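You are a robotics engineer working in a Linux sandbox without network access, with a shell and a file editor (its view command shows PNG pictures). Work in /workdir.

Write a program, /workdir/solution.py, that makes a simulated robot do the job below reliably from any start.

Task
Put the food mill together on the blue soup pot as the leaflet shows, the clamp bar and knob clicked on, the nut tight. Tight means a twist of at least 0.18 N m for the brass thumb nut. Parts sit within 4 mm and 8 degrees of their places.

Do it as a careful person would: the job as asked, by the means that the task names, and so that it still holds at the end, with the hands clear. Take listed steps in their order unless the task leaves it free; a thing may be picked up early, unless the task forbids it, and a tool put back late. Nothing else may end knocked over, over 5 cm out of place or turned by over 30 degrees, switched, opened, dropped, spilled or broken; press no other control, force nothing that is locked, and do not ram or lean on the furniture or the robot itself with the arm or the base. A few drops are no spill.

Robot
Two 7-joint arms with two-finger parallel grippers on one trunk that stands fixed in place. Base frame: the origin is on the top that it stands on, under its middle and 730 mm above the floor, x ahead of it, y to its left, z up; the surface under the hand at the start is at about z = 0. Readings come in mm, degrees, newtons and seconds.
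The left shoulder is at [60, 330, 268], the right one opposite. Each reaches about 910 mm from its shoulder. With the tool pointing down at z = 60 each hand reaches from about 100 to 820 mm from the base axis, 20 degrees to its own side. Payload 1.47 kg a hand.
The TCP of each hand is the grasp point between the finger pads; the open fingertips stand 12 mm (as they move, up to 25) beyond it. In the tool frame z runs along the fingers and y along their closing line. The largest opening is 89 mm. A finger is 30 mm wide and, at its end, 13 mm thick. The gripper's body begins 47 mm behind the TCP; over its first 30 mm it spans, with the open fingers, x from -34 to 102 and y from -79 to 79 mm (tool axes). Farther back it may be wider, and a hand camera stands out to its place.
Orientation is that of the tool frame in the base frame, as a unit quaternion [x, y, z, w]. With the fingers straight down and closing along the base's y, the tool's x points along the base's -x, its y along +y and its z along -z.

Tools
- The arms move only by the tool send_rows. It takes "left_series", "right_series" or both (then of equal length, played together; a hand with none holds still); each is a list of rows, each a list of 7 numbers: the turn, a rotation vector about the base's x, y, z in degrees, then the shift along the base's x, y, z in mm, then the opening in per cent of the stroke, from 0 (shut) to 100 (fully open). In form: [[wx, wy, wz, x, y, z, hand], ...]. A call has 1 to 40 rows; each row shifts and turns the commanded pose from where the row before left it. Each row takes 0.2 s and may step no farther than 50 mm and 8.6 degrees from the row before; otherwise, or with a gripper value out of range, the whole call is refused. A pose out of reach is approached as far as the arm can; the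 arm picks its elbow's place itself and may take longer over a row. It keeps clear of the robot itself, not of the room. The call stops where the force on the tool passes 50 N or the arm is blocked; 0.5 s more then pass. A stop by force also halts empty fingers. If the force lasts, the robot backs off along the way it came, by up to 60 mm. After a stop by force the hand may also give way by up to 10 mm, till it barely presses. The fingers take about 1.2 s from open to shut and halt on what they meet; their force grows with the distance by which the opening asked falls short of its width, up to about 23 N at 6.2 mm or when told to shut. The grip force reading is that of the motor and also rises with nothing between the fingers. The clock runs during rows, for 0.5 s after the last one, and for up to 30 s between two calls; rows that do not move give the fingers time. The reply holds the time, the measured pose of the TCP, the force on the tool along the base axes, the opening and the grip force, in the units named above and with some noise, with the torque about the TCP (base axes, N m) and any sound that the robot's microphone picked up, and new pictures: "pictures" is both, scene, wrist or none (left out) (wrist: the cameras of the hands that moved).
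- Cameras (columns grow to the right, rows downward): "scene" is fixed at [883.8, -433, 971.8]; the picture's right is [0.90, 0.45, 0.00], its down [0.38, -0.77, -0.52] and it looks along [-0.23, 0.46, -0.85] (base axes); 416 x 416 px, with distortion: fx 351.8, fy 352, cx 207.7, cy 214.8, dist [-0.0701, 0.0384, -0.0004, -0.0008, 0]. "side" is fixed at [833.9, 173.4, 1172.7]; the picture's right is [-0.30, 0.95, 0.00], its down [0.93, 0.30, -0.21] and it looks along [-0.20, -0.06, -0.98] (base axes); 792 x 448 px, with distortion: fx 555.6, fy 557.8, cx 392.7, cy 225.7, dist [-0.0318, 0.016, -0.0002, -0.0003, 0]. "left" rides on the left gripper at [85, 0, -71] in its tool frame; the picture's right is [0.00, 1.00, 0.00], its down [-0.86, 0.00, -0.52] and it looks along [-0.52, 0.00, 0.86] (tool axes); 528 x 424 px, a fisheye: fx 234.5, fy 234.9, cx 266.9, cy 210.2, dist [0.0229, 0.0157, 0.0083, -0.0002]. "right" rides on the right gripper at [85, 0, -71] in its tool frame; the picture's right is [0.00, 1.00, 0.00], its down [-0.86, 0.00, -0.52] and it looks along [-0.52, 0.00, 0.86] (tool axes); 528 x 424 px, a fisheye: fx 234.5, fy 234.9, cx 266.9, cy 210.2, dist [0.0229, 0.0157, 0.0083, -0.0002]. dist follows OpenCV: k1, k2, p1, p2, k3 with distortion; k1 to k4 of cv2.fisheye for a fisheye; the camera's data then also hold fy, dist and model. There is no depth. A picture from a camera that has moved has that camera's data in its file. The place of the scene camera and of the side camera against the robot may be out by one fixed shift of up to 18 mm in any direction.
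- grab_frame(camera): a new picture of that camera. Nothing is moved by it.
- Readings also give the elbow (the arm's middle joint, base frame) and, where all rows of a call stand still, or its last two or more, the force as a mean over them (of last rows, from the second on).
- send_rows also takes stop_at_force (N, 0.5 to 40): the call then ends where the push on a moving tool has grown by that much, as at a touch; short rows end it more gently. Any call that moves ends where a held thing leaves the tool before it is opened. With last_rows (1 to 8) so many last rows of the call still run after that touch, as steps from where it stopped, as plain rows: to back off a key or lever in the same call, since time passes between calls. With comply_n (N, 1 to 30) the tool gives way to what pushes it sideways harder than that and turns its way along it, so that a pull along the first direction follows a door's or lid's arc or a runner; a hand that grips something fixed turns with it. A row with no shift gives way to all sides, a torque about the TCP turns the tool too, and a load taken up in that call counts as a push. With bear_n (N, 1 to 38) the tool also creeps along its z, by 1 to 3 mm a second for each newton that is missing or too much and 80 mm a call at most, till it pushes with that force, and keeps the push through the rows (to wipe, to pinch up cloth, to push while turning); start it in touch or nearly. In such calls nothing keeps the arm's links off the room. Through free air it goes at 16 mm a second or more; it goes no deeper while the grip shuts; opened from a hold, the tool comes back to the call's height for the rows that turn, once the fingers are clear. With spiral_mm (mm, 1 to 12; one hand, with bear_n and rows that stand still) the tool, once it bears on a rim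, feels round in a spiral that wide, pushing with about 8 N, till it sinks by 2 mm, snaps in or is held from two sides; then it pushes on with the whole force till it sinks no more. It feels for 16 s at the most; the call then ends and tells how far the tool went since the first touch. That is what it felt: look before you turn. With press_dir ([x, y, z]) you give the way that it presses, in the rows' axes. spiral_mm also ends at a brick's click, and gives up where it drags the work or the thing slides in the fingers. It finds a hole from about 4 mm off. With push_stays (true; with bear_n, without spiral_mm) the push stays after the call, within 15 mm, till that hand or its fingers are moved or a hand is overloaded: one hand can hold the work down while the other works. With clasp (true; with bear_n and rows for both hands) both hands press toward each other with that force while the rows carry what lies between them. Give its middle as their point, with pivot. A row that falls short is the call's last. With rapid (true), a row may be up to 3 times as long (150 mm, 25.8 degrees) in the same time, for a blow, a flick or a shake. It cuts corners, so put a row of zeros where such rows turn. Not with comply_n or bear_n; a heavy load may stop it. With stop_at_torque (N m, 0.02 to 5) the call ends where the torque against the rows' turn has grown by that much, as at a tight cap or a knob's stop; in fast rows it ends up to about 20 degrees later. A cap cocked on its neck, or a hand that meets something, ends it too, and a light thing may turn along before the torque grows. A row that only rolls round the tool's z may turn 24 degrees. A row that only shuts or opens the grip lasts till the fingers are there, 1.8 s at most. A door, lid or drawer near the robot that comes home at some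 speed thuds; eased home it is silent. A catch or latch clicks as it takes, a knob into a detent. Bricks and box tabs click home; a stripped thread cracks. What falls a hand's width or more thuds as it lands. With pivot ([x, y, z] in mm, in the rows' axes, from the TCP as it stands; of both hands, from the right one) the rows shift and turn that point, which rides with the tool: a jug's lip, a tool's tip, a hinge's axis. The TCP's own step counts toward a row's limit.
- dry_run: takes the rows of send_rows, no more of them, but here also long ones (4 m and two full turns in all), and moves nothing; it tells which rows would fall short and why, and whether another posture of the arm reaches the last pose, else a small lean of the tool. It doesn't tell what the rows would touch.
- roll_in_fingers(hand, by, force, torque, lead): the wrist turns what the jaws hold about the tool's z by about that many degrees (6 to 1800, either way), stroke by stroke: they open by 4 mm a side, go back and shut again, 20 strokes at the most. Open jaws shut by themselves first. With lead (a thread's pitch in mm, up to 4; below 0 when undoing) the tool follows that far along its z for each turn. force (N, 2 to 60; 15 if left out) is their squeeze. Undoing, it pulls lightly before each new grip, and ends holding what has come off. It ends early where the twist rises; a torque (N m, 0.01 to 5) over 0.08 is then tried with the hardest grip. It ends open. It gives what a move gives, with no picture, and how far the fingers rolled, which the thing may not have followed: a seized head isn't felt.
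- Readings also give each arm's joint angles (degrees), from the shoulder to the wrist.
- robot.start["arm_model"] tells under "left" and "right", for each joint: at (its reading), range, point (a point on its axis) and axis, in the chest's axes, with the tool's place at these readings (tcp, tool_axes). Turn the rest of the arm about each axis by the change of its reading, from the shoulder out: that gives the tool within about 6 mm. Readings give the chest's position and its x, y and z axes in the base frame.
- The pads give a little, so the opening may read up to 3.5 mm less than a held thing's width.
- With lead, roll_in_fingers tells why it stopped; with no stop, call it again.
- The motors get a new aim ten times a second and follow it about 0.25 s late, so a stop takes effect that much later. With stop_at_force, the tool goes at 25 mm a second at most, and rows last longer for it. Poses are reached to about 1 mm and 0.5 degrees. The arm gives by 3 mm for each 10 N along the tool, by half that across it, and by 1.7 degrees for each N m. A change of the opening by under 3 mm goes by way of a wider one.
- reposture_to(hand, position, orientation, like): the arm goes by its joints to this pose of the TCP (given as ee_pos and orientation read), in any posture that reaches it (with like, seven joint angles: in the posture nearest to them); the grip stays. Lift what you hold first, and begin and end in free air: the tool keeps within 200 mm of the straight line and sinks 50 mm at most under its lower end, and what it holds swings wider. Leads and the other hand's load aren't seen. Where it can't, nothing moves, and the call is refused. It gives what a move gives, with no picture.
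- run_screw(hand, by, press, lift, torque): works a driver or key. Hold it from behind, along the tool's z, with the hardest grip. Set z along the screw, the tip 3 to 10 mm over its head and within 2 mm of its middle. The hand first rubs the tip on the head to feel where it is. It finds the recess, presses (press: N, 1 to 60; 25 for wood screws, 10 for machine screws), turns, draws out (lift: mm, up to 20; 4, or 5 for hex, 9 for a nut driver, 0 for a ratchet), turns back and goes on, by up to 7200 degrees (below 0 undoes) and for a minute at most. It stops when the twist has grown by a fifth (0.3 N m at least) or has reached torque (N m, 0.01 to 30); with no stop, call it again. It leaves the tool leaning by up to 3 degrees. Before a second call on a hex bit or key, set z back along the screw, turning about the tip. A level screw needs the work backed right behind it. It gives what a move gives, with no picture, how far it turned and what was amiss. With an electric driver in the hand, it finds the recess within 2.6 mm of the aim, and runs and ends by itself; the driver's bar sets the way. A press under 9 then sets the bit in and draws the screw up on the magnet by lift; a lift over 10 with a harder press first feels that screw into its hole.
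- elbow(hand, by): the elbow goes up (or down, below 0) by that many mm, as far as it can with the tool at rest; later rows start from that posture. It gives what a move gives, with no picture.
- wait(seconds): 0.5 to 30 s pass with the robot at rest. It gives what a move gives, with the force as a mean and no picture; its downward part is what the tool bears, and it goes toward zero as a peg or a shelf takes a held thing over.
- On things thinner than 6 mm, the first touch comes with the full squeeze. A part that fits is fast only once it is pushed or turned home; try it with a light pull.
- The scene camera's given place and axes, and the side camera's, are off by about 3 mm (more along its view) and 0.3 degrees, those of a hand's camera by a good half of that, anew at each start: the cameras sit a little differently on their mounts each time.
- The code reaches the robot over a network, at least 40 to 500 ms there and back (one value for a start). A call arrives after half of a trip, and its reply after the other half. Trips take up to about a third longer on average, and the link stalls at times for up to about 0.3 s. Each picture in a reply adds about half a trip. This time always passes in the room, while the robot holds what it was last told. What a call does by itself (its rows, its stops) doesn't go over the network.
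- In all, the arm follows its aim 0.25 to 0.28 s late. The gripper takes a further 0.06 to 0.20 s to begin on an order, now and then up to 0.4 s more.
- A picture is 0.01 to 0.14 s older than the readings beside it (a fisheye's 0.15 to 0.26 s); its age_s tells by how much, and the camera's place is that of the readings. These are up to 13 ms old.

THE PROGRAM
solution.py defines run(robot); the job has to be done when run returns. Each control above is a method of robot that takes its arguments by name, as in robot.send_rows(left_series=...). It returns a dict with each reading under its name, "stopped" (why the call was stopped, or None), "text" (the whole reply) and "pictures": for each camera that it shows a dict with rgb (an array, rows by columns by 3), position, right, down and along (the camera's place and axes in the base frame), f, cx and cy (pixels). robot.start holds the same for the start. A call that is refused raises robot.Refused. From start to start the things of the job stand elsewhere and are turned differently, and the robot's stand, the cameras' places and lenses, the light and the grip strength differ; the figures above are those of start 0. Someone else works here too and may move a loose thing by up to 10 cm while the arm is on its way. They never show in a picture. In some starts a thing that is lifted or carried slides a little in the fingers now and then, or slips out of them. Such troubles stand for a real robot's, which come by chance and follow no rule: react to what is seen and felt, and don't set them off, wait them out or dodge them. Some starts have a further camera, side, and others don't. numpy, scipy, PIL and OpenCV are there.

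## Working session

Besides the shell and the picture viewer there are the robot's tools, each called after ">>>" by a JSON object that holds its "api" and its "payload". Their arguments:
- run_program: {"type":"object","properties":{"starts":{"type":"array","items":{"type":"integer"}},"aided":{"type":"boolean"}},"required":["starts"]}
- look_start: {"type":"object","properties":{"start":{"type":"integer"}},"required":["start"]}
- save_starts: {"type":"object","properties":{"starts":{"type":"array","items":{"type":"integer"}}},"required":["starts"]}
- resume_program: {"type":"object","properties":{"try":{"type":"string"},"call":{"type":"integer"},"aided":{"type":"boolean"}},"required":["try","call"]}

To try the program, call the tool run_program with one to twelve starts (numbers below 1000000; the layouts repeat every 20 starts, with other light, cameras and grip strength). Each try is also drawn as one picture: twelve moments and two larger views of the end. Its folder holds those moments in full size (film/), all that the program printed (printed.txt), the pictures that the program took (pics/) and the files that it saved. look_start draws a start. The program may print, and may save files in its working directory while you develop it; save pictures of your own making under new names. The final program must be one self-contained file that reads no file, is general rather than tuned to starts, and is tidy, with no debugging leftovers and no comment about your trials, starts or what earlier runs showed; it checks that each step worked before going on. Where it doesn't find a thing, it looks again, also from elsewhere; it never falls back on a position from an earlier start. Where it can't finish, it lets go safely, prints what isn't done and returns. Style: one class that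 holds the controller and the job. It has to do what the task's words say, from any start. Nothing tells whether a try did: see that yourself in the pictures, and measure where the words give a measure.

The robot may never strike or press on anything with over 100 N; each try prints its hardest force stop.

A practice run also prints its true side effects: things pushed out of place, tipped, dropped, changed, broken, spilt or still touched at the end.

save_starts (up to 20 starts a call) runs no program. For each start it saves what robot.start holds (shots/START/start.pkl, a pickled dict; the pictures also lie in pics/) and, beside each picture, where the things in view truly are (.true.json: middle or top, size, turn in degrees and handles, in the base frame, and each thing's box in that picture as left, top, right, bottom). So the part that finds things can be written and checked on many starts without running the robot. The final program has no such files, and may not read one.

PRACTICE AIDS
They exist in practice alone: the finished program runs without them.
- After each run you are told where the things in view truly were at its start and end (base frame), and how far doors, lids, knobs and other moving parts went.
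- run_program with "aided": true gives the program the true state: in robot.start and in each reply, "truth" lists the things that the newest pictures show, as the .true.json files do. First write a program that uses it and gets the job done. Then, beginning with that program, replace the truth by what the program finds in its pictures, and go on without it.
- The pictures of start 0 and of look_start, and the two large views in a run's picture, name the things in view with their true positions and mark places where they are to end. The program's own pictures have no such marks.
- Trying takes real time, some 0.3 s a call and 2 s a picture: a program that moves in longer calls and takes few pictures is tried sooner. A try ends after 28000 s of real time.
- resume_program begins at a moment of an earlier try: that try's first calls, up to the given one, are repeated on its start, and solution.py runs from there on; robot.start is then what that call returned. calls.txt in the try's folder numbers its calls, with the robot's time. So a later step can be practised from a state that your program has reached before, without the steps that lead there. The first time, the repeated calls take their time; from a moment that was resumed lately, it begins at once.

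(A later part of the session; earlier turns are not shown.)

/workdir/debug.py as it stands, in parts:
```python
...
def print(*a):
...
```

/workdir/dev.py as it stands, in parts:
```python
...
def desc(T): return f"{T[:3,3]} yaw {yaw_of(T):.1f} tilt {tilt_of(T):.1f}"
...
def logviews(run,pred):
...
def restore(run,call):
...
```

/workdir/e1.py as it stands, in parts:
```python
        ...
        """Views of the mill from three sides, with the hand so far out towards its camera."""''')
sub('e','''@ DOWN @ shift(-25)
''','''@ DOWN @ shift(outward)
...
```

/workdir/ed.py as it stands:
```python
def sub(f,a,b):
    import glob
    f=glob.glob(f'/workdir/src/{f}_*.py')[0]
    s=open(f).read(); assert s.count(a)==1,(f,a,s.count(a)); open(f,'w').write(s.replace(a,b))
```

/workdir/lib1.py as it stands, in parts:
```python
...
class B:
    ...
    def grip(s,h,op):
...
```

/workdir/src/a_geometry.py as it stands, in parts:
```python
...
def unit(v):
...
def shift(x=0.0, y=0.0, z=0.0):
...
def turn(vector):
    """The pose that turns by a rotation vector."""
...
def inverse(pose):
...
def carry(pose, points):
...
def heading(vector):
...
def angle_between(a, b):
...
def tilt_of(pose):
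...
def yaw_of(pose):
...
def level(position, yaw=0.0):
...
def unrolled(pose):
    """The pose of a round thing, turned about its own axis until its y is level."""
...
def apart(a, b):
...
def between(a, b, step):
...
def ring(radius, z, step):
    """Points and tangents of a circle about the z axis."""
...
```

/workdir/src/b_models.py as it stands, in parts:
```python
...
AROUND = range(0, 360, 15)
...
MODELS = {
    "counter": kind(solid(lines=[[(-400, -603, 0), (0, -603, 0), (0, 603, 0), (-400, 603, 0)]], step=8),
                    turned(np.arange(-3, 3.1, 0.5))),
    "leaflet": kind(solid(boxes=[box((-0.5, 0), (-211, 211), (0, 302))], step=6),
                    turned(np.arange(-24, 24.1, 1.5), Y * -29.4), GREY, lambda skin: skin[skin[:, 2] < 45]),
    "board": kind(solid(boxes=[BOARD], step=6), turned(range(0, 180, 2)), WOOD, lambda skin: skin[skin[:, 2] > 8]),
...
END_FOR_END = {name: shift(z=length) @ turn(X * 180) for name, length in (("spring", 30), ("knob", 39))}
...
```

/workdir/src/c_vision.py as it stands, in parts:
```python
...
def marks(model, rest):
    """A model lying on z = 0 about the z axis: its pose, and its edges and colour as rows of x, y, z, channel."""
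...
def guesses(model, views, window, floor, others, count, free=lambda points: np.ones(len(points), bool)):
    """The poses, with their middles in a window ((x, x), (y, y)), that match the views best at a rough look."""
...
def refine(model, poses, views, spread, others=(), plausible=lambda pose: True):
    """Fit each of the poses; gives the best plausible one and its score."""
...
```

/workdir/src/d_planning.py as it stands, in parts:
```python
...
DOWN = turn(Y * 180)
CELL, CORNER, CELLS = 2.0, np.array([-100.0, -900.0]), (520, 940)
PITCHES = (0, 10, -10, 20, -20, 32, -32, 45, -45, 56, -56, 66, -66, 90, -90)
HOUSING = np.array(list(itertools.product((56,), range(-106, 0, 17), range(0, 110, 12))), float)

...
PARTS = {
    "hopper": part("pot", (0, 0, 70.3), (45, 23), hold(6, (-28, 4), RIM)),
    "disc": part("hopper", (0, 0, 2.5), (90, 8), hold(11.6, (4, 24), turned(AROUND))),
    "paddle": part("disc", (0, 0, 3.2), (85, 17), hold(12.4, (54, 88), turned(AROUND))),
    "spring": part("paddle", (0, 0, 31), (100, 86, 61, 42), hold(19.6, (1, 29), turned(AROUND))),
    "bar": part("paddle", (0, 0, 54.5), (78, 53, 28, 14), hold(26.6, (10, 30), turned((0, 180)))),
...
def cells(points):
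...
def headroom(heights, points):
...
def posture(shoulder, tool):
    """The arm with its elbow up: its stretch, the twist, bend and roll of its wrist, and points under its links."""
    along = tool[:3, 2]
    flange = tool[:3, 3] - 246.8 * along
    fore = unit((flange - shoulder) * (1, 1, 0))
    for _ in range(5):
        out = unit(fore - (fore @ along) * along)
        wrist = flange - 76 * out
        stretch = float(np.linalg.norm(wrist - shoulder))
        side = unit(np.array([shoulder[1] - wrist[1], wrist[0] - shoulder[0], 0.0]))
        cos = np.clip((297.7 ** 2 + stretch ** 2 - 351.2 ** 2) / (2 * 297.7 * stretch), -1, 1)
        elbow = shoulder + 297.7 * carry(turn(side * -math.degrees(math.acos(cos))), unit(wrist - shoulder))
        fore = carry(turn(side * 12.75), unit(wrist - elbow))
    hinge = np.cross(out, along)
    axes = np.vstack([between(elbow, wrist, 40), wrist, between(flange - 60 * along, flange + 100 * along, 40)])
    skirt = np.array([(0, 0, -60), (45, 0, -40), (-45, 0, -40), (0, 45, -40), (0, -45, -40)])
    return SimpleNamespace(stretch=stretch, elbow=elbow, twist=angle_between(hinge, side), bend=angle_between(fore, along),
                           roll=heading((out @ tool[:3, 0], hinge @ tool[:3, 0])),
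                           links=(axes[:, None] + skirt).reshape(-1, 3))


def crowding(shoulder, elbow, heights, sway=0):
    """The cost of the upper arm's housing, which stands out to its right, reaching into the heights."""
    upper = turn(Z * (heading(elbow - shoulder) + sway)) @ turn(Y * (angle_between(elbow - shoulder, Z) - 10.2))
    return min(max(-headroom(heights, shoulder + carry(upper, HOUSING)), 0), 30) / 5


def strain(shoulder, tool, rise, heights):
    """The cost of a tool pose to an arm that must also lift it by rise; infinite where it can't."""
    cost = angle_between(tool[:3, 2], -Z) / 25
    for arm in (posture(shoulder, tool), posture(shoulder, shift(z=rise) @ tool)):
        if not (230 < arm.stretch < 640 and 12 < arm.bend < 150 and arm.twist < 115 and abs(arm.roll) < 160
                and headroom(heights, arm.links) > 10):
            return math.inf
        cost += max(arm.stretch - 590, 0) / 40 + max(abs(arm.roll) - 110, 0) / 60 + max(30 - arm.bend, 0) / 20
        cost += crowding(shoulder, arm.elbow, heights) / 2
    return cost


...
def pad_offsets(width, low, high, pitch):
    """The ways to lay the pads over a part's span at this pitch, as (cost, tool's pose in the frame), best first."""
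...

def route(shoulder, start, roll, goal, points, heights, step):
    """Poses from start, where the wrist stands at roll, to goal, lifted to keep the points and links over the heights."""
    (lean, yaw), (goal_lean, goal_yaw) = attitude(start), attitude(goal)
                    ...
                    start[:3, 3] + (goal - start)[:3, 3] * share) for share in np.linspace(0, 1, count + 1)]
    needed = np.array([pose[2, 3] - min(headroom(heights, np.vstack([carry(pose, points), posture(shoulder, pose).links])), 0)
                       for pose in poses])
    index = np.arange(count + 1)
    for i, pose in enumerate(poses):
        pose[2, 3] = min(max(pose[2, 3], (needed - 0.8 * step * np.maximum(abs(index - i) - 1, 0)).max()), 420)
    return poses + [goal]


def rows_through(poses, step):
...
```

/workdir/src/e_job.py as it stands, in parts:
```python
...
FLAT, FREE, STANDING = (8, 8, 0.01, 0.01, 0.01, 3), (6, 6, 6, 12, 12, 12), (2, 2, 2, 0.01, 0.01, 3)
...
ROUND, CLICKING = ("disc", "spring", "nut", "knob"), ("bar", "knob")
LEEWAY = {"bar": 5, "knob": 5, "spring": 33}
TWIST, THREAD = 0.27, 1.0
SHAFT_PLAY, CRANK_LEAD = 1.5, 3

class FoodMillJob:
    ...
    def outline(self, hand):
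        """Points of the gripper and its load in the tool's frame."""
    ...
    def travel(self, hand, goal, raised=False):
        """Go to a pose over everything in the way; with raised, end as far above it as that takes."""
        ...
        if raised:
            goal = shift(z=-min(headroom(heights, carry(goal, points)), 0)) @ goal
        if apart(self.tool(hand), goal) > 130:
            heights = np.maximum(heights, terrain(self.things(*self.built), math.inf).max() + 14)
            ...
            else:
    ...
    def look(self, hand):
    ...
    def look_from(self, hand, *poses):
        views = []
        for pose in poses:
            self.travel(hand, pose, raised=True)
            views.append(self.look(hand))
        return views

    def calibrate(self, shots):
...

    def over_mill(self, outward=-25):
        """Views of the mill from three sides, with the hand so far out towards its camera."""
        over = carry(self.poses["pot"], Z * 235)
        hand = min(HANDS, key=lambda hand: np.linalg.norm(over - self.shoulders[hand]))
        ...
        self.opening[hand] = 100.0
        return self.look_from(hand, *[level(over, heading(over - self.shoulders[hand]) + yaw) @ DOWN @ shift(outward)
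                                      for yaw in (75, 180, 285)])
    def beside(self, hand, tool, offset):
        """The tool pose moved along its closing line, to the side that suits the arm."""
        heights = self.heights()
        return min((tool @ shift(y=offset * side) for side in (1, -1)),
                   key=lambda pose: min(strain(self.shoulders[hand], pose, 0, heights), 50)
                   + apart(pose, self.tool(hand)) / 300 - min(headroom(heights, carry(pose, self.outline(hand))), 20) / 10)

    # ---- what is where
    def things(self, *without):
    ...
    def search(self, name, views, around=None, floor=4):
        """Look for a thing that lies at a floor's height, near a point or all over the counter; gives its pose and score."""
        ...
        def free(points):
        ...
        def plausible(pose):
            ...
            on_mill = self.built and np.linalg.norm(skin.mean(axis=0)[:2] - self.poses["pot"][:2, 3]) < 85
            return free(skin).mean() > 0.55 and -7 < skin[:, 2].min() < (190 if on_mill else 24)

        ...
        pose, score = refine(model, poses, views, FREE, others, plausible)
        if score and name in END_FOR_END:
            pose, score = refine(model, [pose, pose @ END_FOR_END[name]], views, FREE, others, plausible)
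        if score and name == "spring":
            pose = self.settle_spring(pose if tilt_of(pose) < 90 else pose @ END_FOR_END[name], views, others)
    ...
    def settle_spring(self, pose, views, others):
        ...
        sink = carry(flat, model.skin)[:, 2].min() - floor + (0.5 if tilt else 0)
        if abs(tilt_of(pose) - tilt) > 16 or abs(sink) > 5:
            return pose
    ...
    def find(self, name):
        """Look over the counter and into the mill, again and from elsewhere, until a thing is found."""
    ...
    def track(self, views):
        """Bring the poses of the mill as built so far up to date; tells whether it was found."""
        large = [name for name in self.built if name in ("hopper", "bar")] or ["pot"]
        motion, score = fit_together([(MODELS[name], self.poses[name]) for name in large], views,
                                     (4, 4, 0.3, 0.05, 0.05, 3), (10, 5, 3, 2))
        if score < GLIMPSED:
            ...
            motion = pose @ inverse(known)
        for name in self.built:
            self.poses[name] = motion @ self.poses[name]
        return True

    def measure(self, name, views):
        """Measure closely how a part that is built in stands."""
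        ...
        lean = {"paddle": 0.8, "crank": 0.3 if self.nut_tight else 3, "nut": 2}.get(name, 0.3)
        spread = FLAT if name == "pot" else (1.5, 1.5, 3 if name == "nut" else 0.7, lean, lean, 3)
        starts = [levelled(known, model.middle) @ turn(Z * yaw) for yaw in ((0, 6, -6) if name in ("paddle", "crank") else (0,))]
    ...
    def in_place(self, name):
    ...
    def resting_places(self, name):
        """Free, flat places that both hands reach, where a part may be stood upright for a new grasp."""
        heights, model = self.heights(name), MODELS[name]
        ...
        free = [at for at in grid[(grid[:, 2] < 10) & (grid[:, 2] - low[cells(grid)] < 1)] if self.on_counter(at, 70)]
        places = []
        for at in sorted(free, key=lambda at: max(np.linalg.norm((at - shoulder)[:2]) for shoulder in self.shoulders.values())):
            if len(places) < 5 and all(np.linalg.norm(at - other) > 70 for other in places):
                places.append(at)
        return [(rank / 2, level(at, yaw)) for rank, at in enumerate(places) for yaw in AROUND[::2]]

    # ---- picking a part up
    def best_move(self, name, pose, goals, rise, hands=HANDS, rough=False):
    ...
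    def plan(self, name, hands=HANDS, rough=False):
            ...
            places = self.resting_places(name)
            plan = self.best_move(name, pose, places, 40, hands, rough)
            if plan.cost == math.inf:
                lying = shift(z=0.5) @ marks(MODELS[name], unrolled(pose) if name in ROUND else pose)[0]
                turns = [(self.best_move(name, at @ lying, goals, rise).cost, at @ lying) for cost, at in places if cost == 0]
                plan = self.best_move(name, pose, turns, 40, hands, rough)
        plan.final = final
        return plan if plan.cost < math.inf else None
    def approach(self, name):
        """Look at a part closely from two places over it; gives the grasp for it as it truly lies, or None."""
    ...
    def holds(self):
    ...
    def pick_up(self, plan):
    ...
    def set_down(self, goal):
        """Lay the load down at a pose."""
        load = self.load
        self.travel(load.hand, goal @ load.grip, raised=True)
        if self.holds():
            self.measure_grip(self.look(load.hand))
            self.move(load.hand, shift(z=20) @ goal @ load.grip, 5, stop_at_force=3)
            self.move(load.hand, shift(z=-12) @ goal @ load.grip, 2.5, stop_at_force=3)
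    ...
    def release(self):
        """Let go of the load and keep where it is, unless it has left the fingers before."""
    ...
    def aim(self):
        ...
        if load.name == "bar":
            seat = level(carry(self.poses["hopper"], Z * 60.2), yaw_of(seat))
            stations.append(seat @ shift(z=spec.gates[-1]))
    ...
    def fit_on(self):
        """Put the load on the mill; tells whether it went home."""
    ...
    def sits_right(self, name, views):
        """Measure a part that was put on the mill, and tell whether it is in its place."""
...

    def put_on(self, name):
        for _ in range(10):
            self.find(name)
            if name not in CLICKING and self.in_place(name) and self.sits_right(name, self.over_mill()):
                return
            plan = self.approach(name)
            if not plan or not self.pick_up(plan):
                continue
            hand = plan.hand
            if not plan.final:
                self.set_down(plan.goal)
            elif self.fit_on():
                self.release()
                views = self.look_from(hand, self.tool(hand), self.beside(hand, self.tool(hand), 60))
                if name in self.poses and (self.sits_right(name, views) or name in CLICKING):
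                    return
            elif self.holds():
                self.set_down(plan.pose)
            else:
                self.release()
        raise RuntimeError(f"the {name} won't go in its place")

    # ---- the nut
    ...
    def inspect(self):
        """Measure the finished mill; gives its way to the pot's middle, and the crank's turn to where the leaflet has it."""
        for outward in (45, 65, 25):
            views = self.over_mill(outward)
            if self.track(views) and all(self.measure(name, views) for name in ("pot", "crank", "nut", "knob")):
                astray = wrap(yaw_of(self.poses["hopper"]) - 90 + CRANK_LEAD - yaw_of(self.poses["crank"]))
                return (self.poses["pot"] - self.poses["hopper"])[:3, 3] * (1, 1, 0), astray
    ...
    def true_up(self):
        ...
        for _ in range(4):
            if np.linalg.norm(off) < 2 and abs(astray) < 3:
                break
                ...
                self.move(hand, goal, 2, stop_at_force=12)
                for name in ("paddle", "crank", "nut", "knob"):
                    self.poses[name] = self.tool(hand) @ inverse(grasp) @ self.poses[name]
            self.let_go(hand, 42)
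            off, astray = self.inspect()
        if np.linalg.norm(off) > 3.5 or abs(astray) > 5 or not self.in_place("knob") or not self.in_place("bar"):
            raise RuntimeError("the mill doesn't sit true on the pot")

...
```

View /workdir/v/a.png

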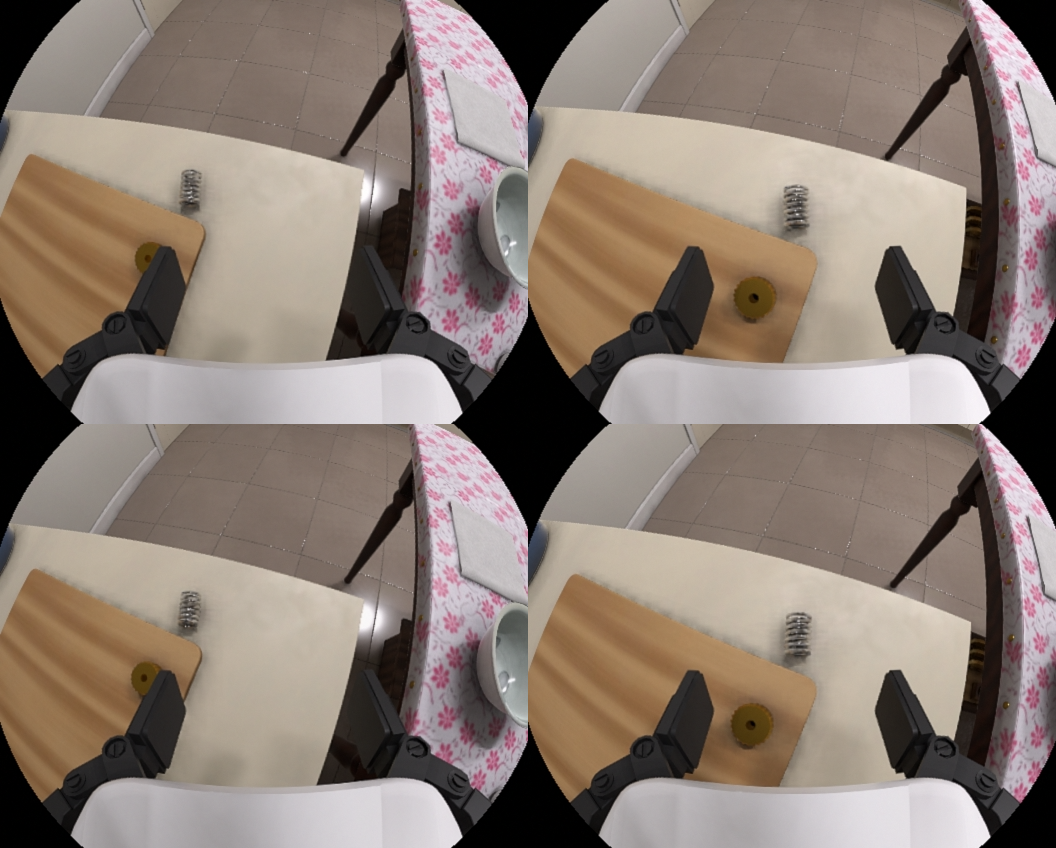

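```bash
cd /workdir && cat > t24.py <<'E'
from dev import *
J=restore('018_start18',131)
D,V=logviews('018_start18',lambda l:122<l['call']<=131)
J.false_sightings=J.l['ruled']
m=MODELS['spring']; e=carry(J.poses['spring'],m.middle); others=J.fixtures[:1]+J.things('spring')
print(e, len(J.false_sightings))
G=guesses(m,V,[(a-135,a+135) for a in e[:2]],4,others,10)+[J.poses['spring']]
for g in G:
    p,s=refine(m,[g],V,FREE,others)
    print(carry(g,m.middle),round(tilt_of(g)),round(heading(g[:3,2])),'->',p is not None and (carry(p,m.middle),round(tilt_of(p)),round(heading(p[:3,2])),carry(p,m.skin)[:,2].min()),round(s,2))
print(J.search('spring',V,e,4))
E
OMP_NUM_THREADS=1 python3 t24.py
```

```text
[ 674.87 -482.81    8.9 ] 1
[ 674.87 -482.81   13.4 ] 90 15 -> (array([ 676.56, -483.39,    6.75]), 89, 16, np.float64(-2.8017088508274988)) 0.47
[ 671.87 -485.81   18.  ] 0 0 -> (array([ 671.93, -485.  ,   19.82]), 5, -178, np.float64(5.02782396253772)) 0.29
[ 674.87 -485.81   13.4 ] 90 165 -> (array([ 676.3 , -485.08,    8.84]), 89, 159, np.float64(-0.73247667813113)) 0.23
[ 671.87 -485.81   13.4 ] 90 45 -> (array([ 672.96, -484.81,   11.54]), 83, 41, np.float64(0.40428842747141225)) 0.27
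[ 674.87 -482.81   13.4 ] 90 135 -> (array([ 676.13, -481.91,   12.43]), 93, 136, np.float64(2.224861681319629)) 0.2
[ 743.87 -617.81   13.4 ] 90 105 -> (array([ 740.82, -620.81,   16.99]), 89, 93, np.float64(7.298834037945523)) 0.08
[ 740.87 -557.81   13.4 ] 90 90 -> (array([ 742.53, -559.97,   13.51]), 95, 86, np.float64(2.84768373500596)) 0.1
[ 743.87 -605.81   13.4 ] 90 0 -> (array([ 746.69, -605.86,   15.62]), 61, 1, np.float64(0.6638355604882324)) 0.14
[ 740.87 -605.81   13.4 ] 90 90 -> (array([ 741.66, -607.53,   15.11]), 87, 92, np.float64(5.090007028021574)) 0.07
[ 731.87 -608.81   18.  ] 0 0 -> (array([ 730.33, -610.88,   15.34]), 3, -96, np.float64(0.8639653574319566)) 0.04
[ 674.87 -482.81    8.9 ] 90 -165 -> (array([ 676.81, -483.2 ,    6.17]), 92, -164, np.float64(-3.6005555723091938)) 0.47
(None, 0.0)
```

```bash
cd /workdir && cat > e2.py <<'E'
from ed import sub
sub('e','''        if score and name in END_FOR_END:
            pose, score = refine(model, [pose, pose @ END_FOR_END[name]], views, FREE, others, plausible)
''','''        if score and name == "knob":
            other_way = refine(model, [pose @ END_FOR_END[name]], views, FREE, others, plausible)
            pose, score = other_way if other_way[1] > score else (pose, score)
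''')
sub('e','free(skin).mean() > 0.55 and -7 < skin','free(skin).mean() > 0.55 and -9 < skin')
sub('e','> 16 or abs(sink) > 5:','> 16 or sink > 6:')
# housing mirrored
sub('d','''    """The cost of the upper arm's housing, which stands out to its right, reaching into the heights."""
    upper = turn(Z * (heading(elbow - shoulder) + sway)) @ turn(Y * (angle_between(elbow - shoulder, Z) - 10.2))
    return min(max(-headroom(heights, shoulder + carry(upper, HOUSING)), 0), 30) / 5
''','''    """The cost of the upper arm's housing, which stands out towards the other arm, reaching into the heights."""
    upper = turn(Z * (heading(elbow - shoulder) + sway)) @ turn(Y * (angle_between(elbow - shoulder, Z) - 10.2))
    return max(-headroom(heights, shoulder + carry(upper, HOUSING * (1, np.sign(shoulder[1]), 1))), 0) / 3
''')
sub('d','''    axes = np.vstack([between(elbow, wrist, 40), wrist, between(flange - 60 * along, flange + 100 * along, 40)])
    skirt = np.array([(0, 0, -60), (45, 0, -40), (-45, 0, -40), (0, 45, -40), (0, -45, -40)])
''','''    axes = np.vstack([between(elbow, wrist, 40), between(wrist - 75 * hinge, wrist + 75 * hinge, 50),
                      between(flange - 45 * along, flange + 115 * along, 40)])
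''')
sub('d','links=(axes[:, None] + skirt)','links=(axes[:, None] + SKIRT)')
sub('d','''HOUSING = ''','''SKIRT = np.vstack([Z * -60, ring(48, -36, 38)[0]])
HOUSING = ''')
sub('d','''    """The cost of a tool pose to an arm that must also lift it by rise; infinite where it can't."""
    cost = angle_between(tool[:3, 2], -Z) / 25
    for arm in (posture(shoulder, tool), posture(shoulder, shift(z=rise) @ tool)):
        if not (230 < arm.stretch < 640 and 12 < arm.bend < 150 and arm.twist < 115 and abs(arm.roll) < 160
                and headroom(heights, arm.links) > 10):
            return math.inf
        cost += max(arm.stretch - 590, 0) / 40 + max(abs(arm.roll) - 110, 0) / 60 + max(30 - arm.bend, 0) / 20
        cost += crowding(shoulder, arm.elbow, heights) / 2
    return cost
''','''    """The cost of a tool pose to an arm; infinite where it can't. With a rise, it must also lift it and draw it back."""
    lean, costs = angle_between(tool[:3, 2], -Z), []
    for pose in [tool, shift(z=rise) @ tool, tool @ shift(z=-55)][:1 if not rise else 2 if lean < 8 else 3]:
        arm = posture(shoulder, pose)
        if not (230 < arm.stretch < 640 and 12 < arm.bend < 150 and arm.twist < 115 and abs(arm.roll) < 160
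                and headroom(heights, arm.links) > 5):
            return math.inf
        costs.append(max(arm.stretch - 590, 0) / 20 + max(abs(arm.roll) - 110, 0) / 30 + max(30 - arm.bend, 0) / 10
                     + crowding(shoulder, arm.elbow, heights))
    return lean / 25 + sum(costs) / len(costs)
''')
sub('d','''    needed = np.array([pose[2, 3] - min(headroom(heights, np.vstack([carry(pose, points), posture(shoulder, pose).links])), 0)
                       for pose in poses])
''','''    needed = np.array([lifted(shoulder, pose, points, heights)[2, 3] for pose in poses])
''')
sub('d''','''.max()), 420)
    return poses + [goal]
''','''.max()), 420)
        pose[:2, 3] += unit((shoulder - pose[:3, 3])[:2]) * max(posture(shoulder, pose).stretch - 636, 0)
    return poses + [goal]
''')
sub('d','''def route(''','''def lifted(shoulder, tool, points, heights):
    """The tool pose, lifted until these points of the tool and the arm's links are over the heights."""
    return shift(z=max(-headroom(heights, np.vstack([carry(tool, points), posture(shoulder, tool).links])), 0)) @ tool


def route(''')
sub('e','''            goal = shift(z=-min(headroom(heights, carry(goal, points)), 0)) @ goal
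''','''            goal = lifted(self.shoulders[hand], goal, points, heights)
''')
sub('e','''        views = []
        for pose in poses:
            self.travel(hand, pose, raised=True)
            views.append(self.look(hand))
        return views
''','''        """Views from these poses, each swung about the point before the fingers as far as the arm needs."""
        views, shoulder, heights = [], self.shoulders[hand], self.heights()
        for pose in poses:
            point = carry(pose, Z * 70)
            swung = {angle: shift(*point) @ turn(unit(np.cross(Z, shoulder - point)) * angle) @ shift(*-point) @ pose
                     for angle in (0, 8, 16, 26, 38, -10, -20, -32)}
            angle = min(swung, key=lambda angle: min(strain(shoulder, swung[angle], 0, heights), 50) + abs(angle) / 5)
            self.travel(hand, swung[angle], raised=True)
            views.append(self.look(hand))
        return views
''')
sub('e','''        return min((tool @ shift(y=offset * side) for side in (1, -1)),
                   key=lambda pose: min(strain(self.shoulders[hand], pose, 0, heights), 50)
                   + apart(pose, self.tool(hand)) / 300 - min(headroom(heights, carry(pose, self.outline(hand))), 20) / 10)
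''','''
        def cost(share):
            pose = tool @ shift(y=offset * share)
            return (min(strain(self.shoulders[hand], pose, 0, heights), 50) + apart(pose, self.tool(hand)) / 300
                    - min(headroom(heights, carry(pose, self.outline(hand))), 20) / 10 - 30 * abs(share))
        return tool @ shift(y=offset * min((1, -1, 0.5, -0.5, 0), key=cost))
''')
# pot play
sub('e','''        for name in self.built:
            self.poses[name] = motion @ self.poses[name]
        return True
''','''        pot = self.poses["pot"]
        for name in self.built:
            self.poses[name] = motion @ self.poses[name]
        if "hopper" in self.built and apart(pot, self.poses["pot"]) < 9:
            slid = (self.poses["hopper"] - pot)[:3, 3] * (1, 1, 0)
            self.poses["pot"] = shift(*unit(slid) * max(np.linalg.norm(slid) - POT_PLAY, 0)) @ pot
        return True
''')
sub('e','''        """Bring the poses of the mill as built so far up to date; tells whether it was found."""''',
'''        """Bring the poses of the mill as built so far up to date; tells whether it was found.

        The hopper hides the pot, which is taken to stay put while the hopper only slides within its play.
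        """''')
sub('e','SHAFT_PLAY, CRANK_LEAD = 1.5, 3','POT_PLAY, SHAFT_PLAY, CRANK_LEAD = 4.5, 1.5, 3')
sub('e','''        spread = FLAT if name == "pot" else (1.5''','''        spread = (1.5''')
sub('e','''    def over_mill(self, outward=-25):
        """Views of the mill from three sides, with the hand so far out towards its camera."""
        over = carry(self.poses["pot"], Z * 235)''','''    def over_mill(self, height=235):
        """Views into the mill from three sides."""
        over = carry(self.poses["pot"], Z * height)''')
sub('e','@ DOWN @ shift(outward)','@ DOWN @ shift(-25)')
sub('e','''        for outward in (45, 65, 25):
            views = self.over_mill(outward)
            if self.track(views) and all(self.measure(name, views) for name in ("pot", "crank", "nut", "knob")):
''','''        for height in (255, 285, 315):
            views = self.over_mill(height)
            if self.track(views) and all(self.measure(name, views) for name in ("bar", "crank", "nut", "knob")):
''')
sub('e','''            if np.linalg.norm(off) < 2 and abs(astray) < 3:''','''            if np.linalg.norm(off) < 1.7 and abs(astray) < 3:''')
sub('e','''                for name in ("paddle", "crank", "nut", "knob"):
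                    self.poses[name] = self.tool(hand) @ inverse(grasp) @ self.poses[name]
''','''                axis = shift(*over)
                for name in ("paddle", "crank", "nut", "knob"):
                    self.poses[name] = axis @ turn(Z * astray) @ inverse(axis) @ self.poses[name]
''')
sub('e','''        if np.linalg.norm(off) > 3.5 or abs(astray) > 5 or not self.in_place("knob") or not self.in_place("bar"):
''','''        bar = inverse(self.poses["hopper"]) @ self.poses["bar"]
        if np.linalg.norm(off) > 3.5 or abs(astray) > 5 or apart(bar, BAR_SEAT) > 3.5 or not self.in_place("knob"):
''')
sub('e','''seat = level(carry(self.poses["hopper"], Z * 60.2), yaw_of(seat))''','''seat = level((self.poses["hopper"] @ BAR_SEAT)[:3, 3], yaw_of(seat))''')
sub('e','''LEEWAY = ''','''BAR_SEAT = shift(z=60.2)
LEEWAY = ''')
# attempts
sub('e','''    def put_on(self, name):
        for _ in range(10):
            self.find(name)
            if name not in CLICKING and self.in_place(name) and self.sits_right(name, self.over_mill()):
                return
            plan = self.approach(name)
            if not plan or not self.pick_up(plan):
                continue
            hand = plan.hand
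            if not plan.final:
                self.set_down(plan.goal)
            elif self.fit_on():
                self.release()
                views = self.look_from(hand, self.tool(hand), self.beside(hand, self.tool(hand), 60))
                if name in self.poses and (self.sits_right(name, views) or name in CLICKING):
                    return
            elif self.holds():
                self.set_down(plan.pose)
            else:
                self.release()
        raise RuntimeError(f"the {name} won't go in its place")
''','''    def attempt(self, name):
        """Pick a part up and put it on the mill, or down for a better grasp; tells whether it is now in its place."""
        if name not in CLICKING and self.in_place(name) and self.sits_right(name, self.over_mill()):
            return True
        plan = self.approach(name)
        if not plan or not self.pick_up(plan):
            return False
        if not plan.final or not self.fit_on():
            self.set_down(plan.pose if plan.final else plan.goal)
            return False
        self.release()
        tool = self.tool(plan.hand)
        views = self.look_from(plan.hand, tool, self.beside(plan.hand, tool, 60))
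        return name in self.poses and (self.sits_right(name, views) or name in CLICKING)

    def put_on(self, name):
        setbacks = 0
        for _ in range(12):
            self.find(name)
            try:
                if self.attempt(name):
                    return
            except RuntimeError:
                setbacks += 1
                if setbacks == 3:
                    raise
                if self.load:
                    self.set_down(self.load.pose)
                self.poses.pop(name, None)
        raise RuntimeError(f"the {name} won't go in its place")
''')
sub('e','''        load = self.load
        self.travel(load.hand, goal @ load.grip, raised=True)
        if self.holds():
''','''        load = self.load
        if self.holds():
            self.travel(load.hand, goal @ load.grip, raised=True)
        if self.holds():
''')
E
python3 e2.py; OMP_NUM_THREADS=1 python3 t15.py 0 1 2 3 4 5 6 7 8 9 10 11 > v/p1.txt & OMP_NUM_THREADS=1 python3 t15.py 12 13 14 15 16 17 18 19 > v/p2.txt; wait; cat v/p1.txt v/p2.txt | sed 's/ w[0-9.]*//g; s/ [0-9.]*s / /g'
```

```text
0 hopper l 19 p18 y0 | disc l 6 p0 | paddle l 5 p0 | spring r 7 p0 | bar l 7 p0 | crank l 11 p0 | nut l 9 p0 | T 6.0 l | knob r 5 p0 11
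1 hopper r 19 p18 y180 | disc l 6 p0 | paddle l 4 p0 | spring r 9 p10 | bar l 6 p0 | crank l 14 p0 | nut r 14 p32 | T 6.0 r | knob NONE 22
2 hopper r 19 p18 y-165 | disc r 6 p0 | paddle l 4 p0 | spring r 7 p0 | bar l 7 p0 | crank r 13 p0 | nut r 14 p20 | T 6.0 r | knob r 8 p10 10
3 hopper r 19 p18 y165 | disc l 6 p0 | paddle l 8 p20 | spring l 11 p10 | bar l 7 p0 | crank l 10 p0 | nut r 9 p0 | T 6.0 r | knob r 5 p0 12
4 hopper r 18 p18 y-165 | disc l 6 p0 | paddle l 5 p0 | spring r 7 p0 | bar l 13 p0 | crank l 11 p0 | nut r 9 p0 | T 6.0 r | knob r 5 p0 9
5 hopper r 19 p18 y15 | disc l 6 p0 | paddle l 4 p0 | spring r 7 p0 | bar l 7 p0 | crank l 18 p20 | nut r 9 p0 | T 6.0 l | knob l 8 p10 13
6 hopper l 28 p18 y-60 | disc r 8 p0 | paddle l 9 p10 | spring r 9 p10 | bar l 9 p10 | crank r 13 p0 | nut r 13 p10 | T 10.7 r | knob r 18 p45 14
7 hopper r 19 p18 y30 | disc l 9 p10 | paddle l 4 p0 | spring r 8 p0 | bar l 7 p0 | crank l 25 p32 | nut r 9 p0 | T 6.0 l | knob r 5 p0 12
8 hopper r 19 p18 y15 | disc l 6 p0 | paddle l 5 p0 | spring r 7 p0 | bar l 8 p10 | crank l 12 p0 narrow | nut r 9 p0 | T 6.0 l | knob l 5 p0 10
9 hopper l 19 p18 y-15 | disc l 6 p0 | paddle l 8 p20 | spring r 7 p0 | bar l 7 p0 | crank l 10 p0 | nut r 12 p10 | T 6.0 l | knob r 5 p0 9
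10 hopper r 19 p18 y180 | disc r 6 p0 | paddle l 6 p10 | spring r 8 p0 | bar l 9 p10 | crank l 15 p10 | nut r 9 p0 | T 6.3 r | knob r 6 p0 13
11 hopper r 19 p18 y-15 | disc r 6 p0 | paddle l 4 p0 | spring r 7 p0 | bar l 7 p0 | crank l 16 p0 | nut r 11 p0 | T 6.0 l | knob r 8 p20 12
12 hopper r 19 p18 y180 | disc l 6 p0 | paddle l 5 p0 | spring r 7 p0 | bar l 8 p0 | crank l 15 p10 | nut r 8 p0 | T 6.0 r | knob r 5 p0 10
13 hopper r 19 p18 y30 | disc l 6 p0 | paddle l 7 p10 | spring r 19 p32 | bar l 6 p0 | crank l 13 p0 | nut r 10 p0 | T 6.0 l | knob r 8 p20 13
14 hopper r 19 p18 y-15 | disc l 6 p0 | paddle l 5 p0 | spring r 8 p0 | bar l 7 p0 | crank l 10 p0 | nut r 11 p0 | T 6.0 l | knob r 5 p0 9
15 hopper r 19 p18 y-15 | disc r 6 p0 | paddle l 5 p0 | spring r 8 p0 | bar l 7 p0 | crank r 13 p0 | nut r 12 p0 | T 6.0 l | knob r 8 p20 13
16 hopper r 19 p18 y0 | disc l 6 p0 | paddle l 6 p10 | spring r 7 p0 | bar l 7 p0 | crank r 15 p0 | nut r 9 p0 | T 6.0 l | knob r 5 p0 10
17 hopper r 19 p18 y-165 | disc r 6 p0 | paddle l 6 p0 | spring r 7 p0 | bar l 8 p0 | crank l 13 p0 | nut r 11 p0 | T 6.0 r | knob l 6 p0 8
18 hopper r 22 p18 y180 | disc r 7 p0 | paddle l 7 p10 | spring(RELAY) r 31 p90 | spring l 18 p32 | bar l 9 p10 | crank l 15 p10 | nut r 10 p0 | T 7.6 r | knob l 9 p20 65
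19 hopper r 19 p18 y165 | disc l 6 p0 | paddle l 4 p0 | spring l 7 p0 | bar l 7 p0 | crank l 10 p0 | nut l 20 p20 | T 6.0 r | knob r 5 p0 12
```

```bash
cd /workdir && cat > t21.py <<'E'
from dev import *
J=restore('018_start1',418); name='knob'
def show(p,tag):
    print(tag,p and p.cost<1e9 and (p.hand,round(p.cost,1),getattr(p,'final',None),round(angle_between(p.grip[:3,2],-Z)),desc(p.goal)),flush=True)
J.poses['knob']=J.l['load']['pose']
W=pickle.load(open('worlds/1.pkl','rb'))[2]['knob']
for pose in (J.poses['knob'],W):
    J.poses['knob']=pose; print(desc(pose),pose[:3,2])
    t=time.time(); show(J.plan(name),'plan'); print(time.time()-t)
    show(J.plan(name,rough=True),'rough')
    sh=J.shoulders['right']; H=J.heights('knob')
    for pitch in (56,66,90,-56,-66,-90):
      for yaw in (0,180):
        spec=PARTS[name].holds[0]; g=unrolled(pose)@turn(Z*yaw)@pad_offsets(spec.width,*spec.span,pitch)[0][1]
        if g[2,2]<0: print(pitch,yaw,g[:3,3],g[:3,2],[round(posture(sh,q).stretch) for q in (g,shift(z=60)@g,g@shift(z=-55))],round(posture(sh,g).roll),strain(sh,g,60,H))
E
OMP_NUM_THREADS=1 python3 t21.py
```

```text
[ 677.61 -251.06    9.19] yaw -4.5 tilt 84.7 [ 0.99 -0.08  0.09]
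plan None
9.978538274765015
rough ('right', np.float64(15.9), np.True_, 90, '[510.03  59.77 168.54] yaw -30.0 tilt 0.0')
56 180 [ 704.86 -253.2    24.62] [-0.48  0.04 -0.88] [699, 702, 727] -10 inf
66 180 [ 703.36 -253.09   28.54] [-0.32  0.03 -0.95] [654, 658, 674] -10 inf
90 180 [ 695.34 -252.46   33.92] [ 0.09 -0.01 -1.  ] [542, 546, 540] -13 0.21277236846562006
-56 0 [ 704.86 -253.2    24.62] [-0.48  0.04 -0.88] [699, 702, 727] 170 inf
-66 0 [ 703.36 -253.09   28.54] [-0.32  0.03 -0.95] [654, 658, 674] 170 inf
-90 0 [ 695.34 -252.46   33.92] [ 0.09 -0.01 -1.  ] [542, 546, 540] 167 inf
[ 678.03 -252.34    8.98] yaw -4.3 tilt 81.6 [ 0.99 -0.08  0.15]
plan None
10.792645454406738
rough ('right', np.float64(16.1), np.True_, 90, '[510.03  59.77 168.54] yaw -30.0 tilt 0.0')
56 180 [ 704.41 -254.44   25.85] [-0.43  0.03 -0.9 ] [685, 689, 711] -10 inf
66 180 [ 702.7  -254.3    29.69] [-0.27  0.02 -0.96] [639, 644, 657] -10 inf
90 180 [ 694.4  -253.64   34.62] [ 0.15 -0.01 -0.99] [528, 532, 523] -14 0.3364172688750782
-56 0 [ 704.41 -254.44   25.85] [-0.43  0.03 -0.9 ] [685, 689, 711] 170 inf
-66 0 [ 702.7  -254.3    29.69] [-0.27  0.02 -0.96] [639, 644, 657] 170 inf
-90 0 [ 694.4  -253.64   34.62] [ 0.15 -0.01 -0.99] [528, 532, 523] 166 inf
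```

```bash
cd /workdir && cat > t21.py <<'E'
from dev import *
J=restore('018_start1',418); name='knob'
J.poses['knob']=pose=J.l['load']['pose']
places=J.resting_places(name); print([p[:3,3] for c,p in places[::12]])
lying = shift(z=0.5) @ marks(MODELS[name], unrolled(pose))[0]; print(lying)
goals=J.goals(name)
for c,at in places[:12]:
    p=J.best_move(name,at@lying,goals,46); q=J.best_move(name,pose,[(0,at@lying)],40)
    print(round(yaw_of(at)),round(heading((at@lying)[:3,2])),round(p.cost,1),p.cost<1e9 and (p.hand,round(angle_between(p.grip[:3,2],-Z))),round(q.cost,1))
print(desc(J.poses['crank']))
E
OMP_NUM_THREADS=1 python3 t21.py
```

```text
[array([360.,  20.,   0.]), array([ 360., -100.,    0.]), array([400.,  80.,   0.]), array([ 440., -120.,    0.]), array([420. , 160. ,   8.5])]
[[  0.09   0.08   0.99 -18.82]
 [ -0.01   1.    -0.08   1.48]
 [ -1.     0.     0.09  11.57]
 [  0.     0.     0.     1.  ]]
0 -4 inf False inf
30 26 inf False inf
60 56 19.6 ('right', 66) inf
90 86 14.3 ('left', 32) inf
120 116 14.9 ('right', 66) inf
150 146 20.2 ('right', 56) inf
180 176 inf False inf
-150 -154 inf False inf
-120 -124 inf False inf
-90 -94 inf False inf
-60 -64 22.1 ('left', 90) inf
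-30 -34 inf False 16.9
[521.87  -1.09 163.27] yaw 101.0 tilt 0.0
```

```bash
cd /workdir && cat > e3.py <<'E'
from ed import sub
sub('e','''        """Free, flat places that both hands reach, where a part may be stood upright for a new grasp."""''',
'''        """Flat places in easy reach and away from tall things, where a part may be put down for a new grasp."""''')
sub('e','''        places = []
        for at in sorted(free, key=lambda at: max(np.linalg.norm((at - shoulder)[:2]) for shoulder in self.shoulders.values())):
            if len(places) < 5 and all(np.linalg.norm(at - other) > 70 for other in places):
                places.append(at)
        return [(rank / 2, level(at, yaw)) for rank, at in enumerate(places) for yaw in AROUND[::2]]
''','''        room = CELL * cv2.distanceTransform((heights < 50).astype(np.uint8), cv2.DIST_L2, 3)

        def cost(at):
            reach = min(np.linalg.norm((at - shoulder)[:2]) for shoulder in self.shoulders.values())
            return abs(reach - 470) - 2 * min(room[cells(at[None])][0], 200)

        places = []
        for at in sorted(free, key=cost):
            if len(places) < 4 and all(np.linalg.norm(at - other) > 120 for other in places):
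                places.append(at)
        return [[level(at, yaw) for yaw in AROUND[::3]] for at in places]
''')
sub('e','''            plan = self.best_move(name, pose, places, 40, hands, rough)
            if plan.cost == math.inf:
                lying = shift(z=0.5) @ marks(MODELS[name], unrolled(pose) if name in ROUND else pose)[0]
                turns = [(self.best_move(name, at @ lying, goals, rise).cost, at @ lying) for cost, at in places if cost == 0]
                plan = self.best_move(name, pose, turns, 40, hands, rough)
''','''            upright = [(rank, at) for rank, place in enumerate(places) for at in place]
            plan = self.best_move(name, pose, upright, 40, hands, rough)
            lying = shift(z=0.5) @ marks(MODELS[name], unrolled(pose) if name in ROUND else pose)[0]
            for place in places:
                if plan.cost == math.inf and self.best_move(name, pose, [(0, at @ lying) for at in place], 40, hands, rough).cost < math.inf:
                    turns = [(self.best_move(name, at @ lying, goals, rise).cost, at @ lying) for at in place]
                    plan = self.best_move(name, pose, turns, 40, hands, rough)
''')
E
python3 e3.py; OMP_NUM_THREADS=1 python3 t15.py 1 > v/p1.txt & OMP_NUM_THREADS=1 python3 t15.py 18 > v/p2.txt; wait; cat v/p1.txt v/p2.txt | sed 's/ w[0-9.]*//g'
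```

```text
1 hopper r 19 p18 y180 9.2s | disc l 6 p0 | paddle l 4 p0 | spring r 9 p10 2.9s | bar l 6 p0 | crank l 14 p0 | nut r 14 p32 | T 6.0 r | knob(RELAY) r 27 p90 8.9s | knob r 13 p20 25
18 hopper r 22 p18 y180 7.1s | disc r 7 p0 | paddle l 7 p10 | spring(RELAY) r 35 p90 39.7s narrow | spring r 19 p45 3.4s | bar l 9 p10 | crank l 15 p10 | nut r 10 p0 | T 7.6 r | knob l 9 p20 3.9s 58
```

```bash
cd /workdir && ls && wc -l src/* && sh mk.sh debug.py && python3 -c "import solution" && cat mk.sh
```

```text
cal.pkl
cal2.pkl
cal3.pkl
cam.py
debug.py
dev.py
e1.py
e2.py
e3.py
ed.py
exp.py
exp1.py
exp2.py
exp3.py
exp4.py
exp5.py
lg.sh
lib0.py
lib1.py
mk.sh
old
pics
runs
sheet.py
shots
solution.py
src
start0
t1.py
t10.py
t11.py
t12.py
t13.py
t14.py
t15.py
t16.py
t17.py
t18.py
t19.py
t2.py
t20.py
t21.py
t22.py
t23.py
t24.py
t3.py
t4.py
t5.py
t6.py
t7.py
t8.py
t9.py
v
worlds
  250 src/a_geometry.py
   87 src/b_models.py
  277 src/c_vision.py
  239 src/d_planning.py
  784 src/e_job.py
 1637 total
cat src/*.py $1 > solution.py
```

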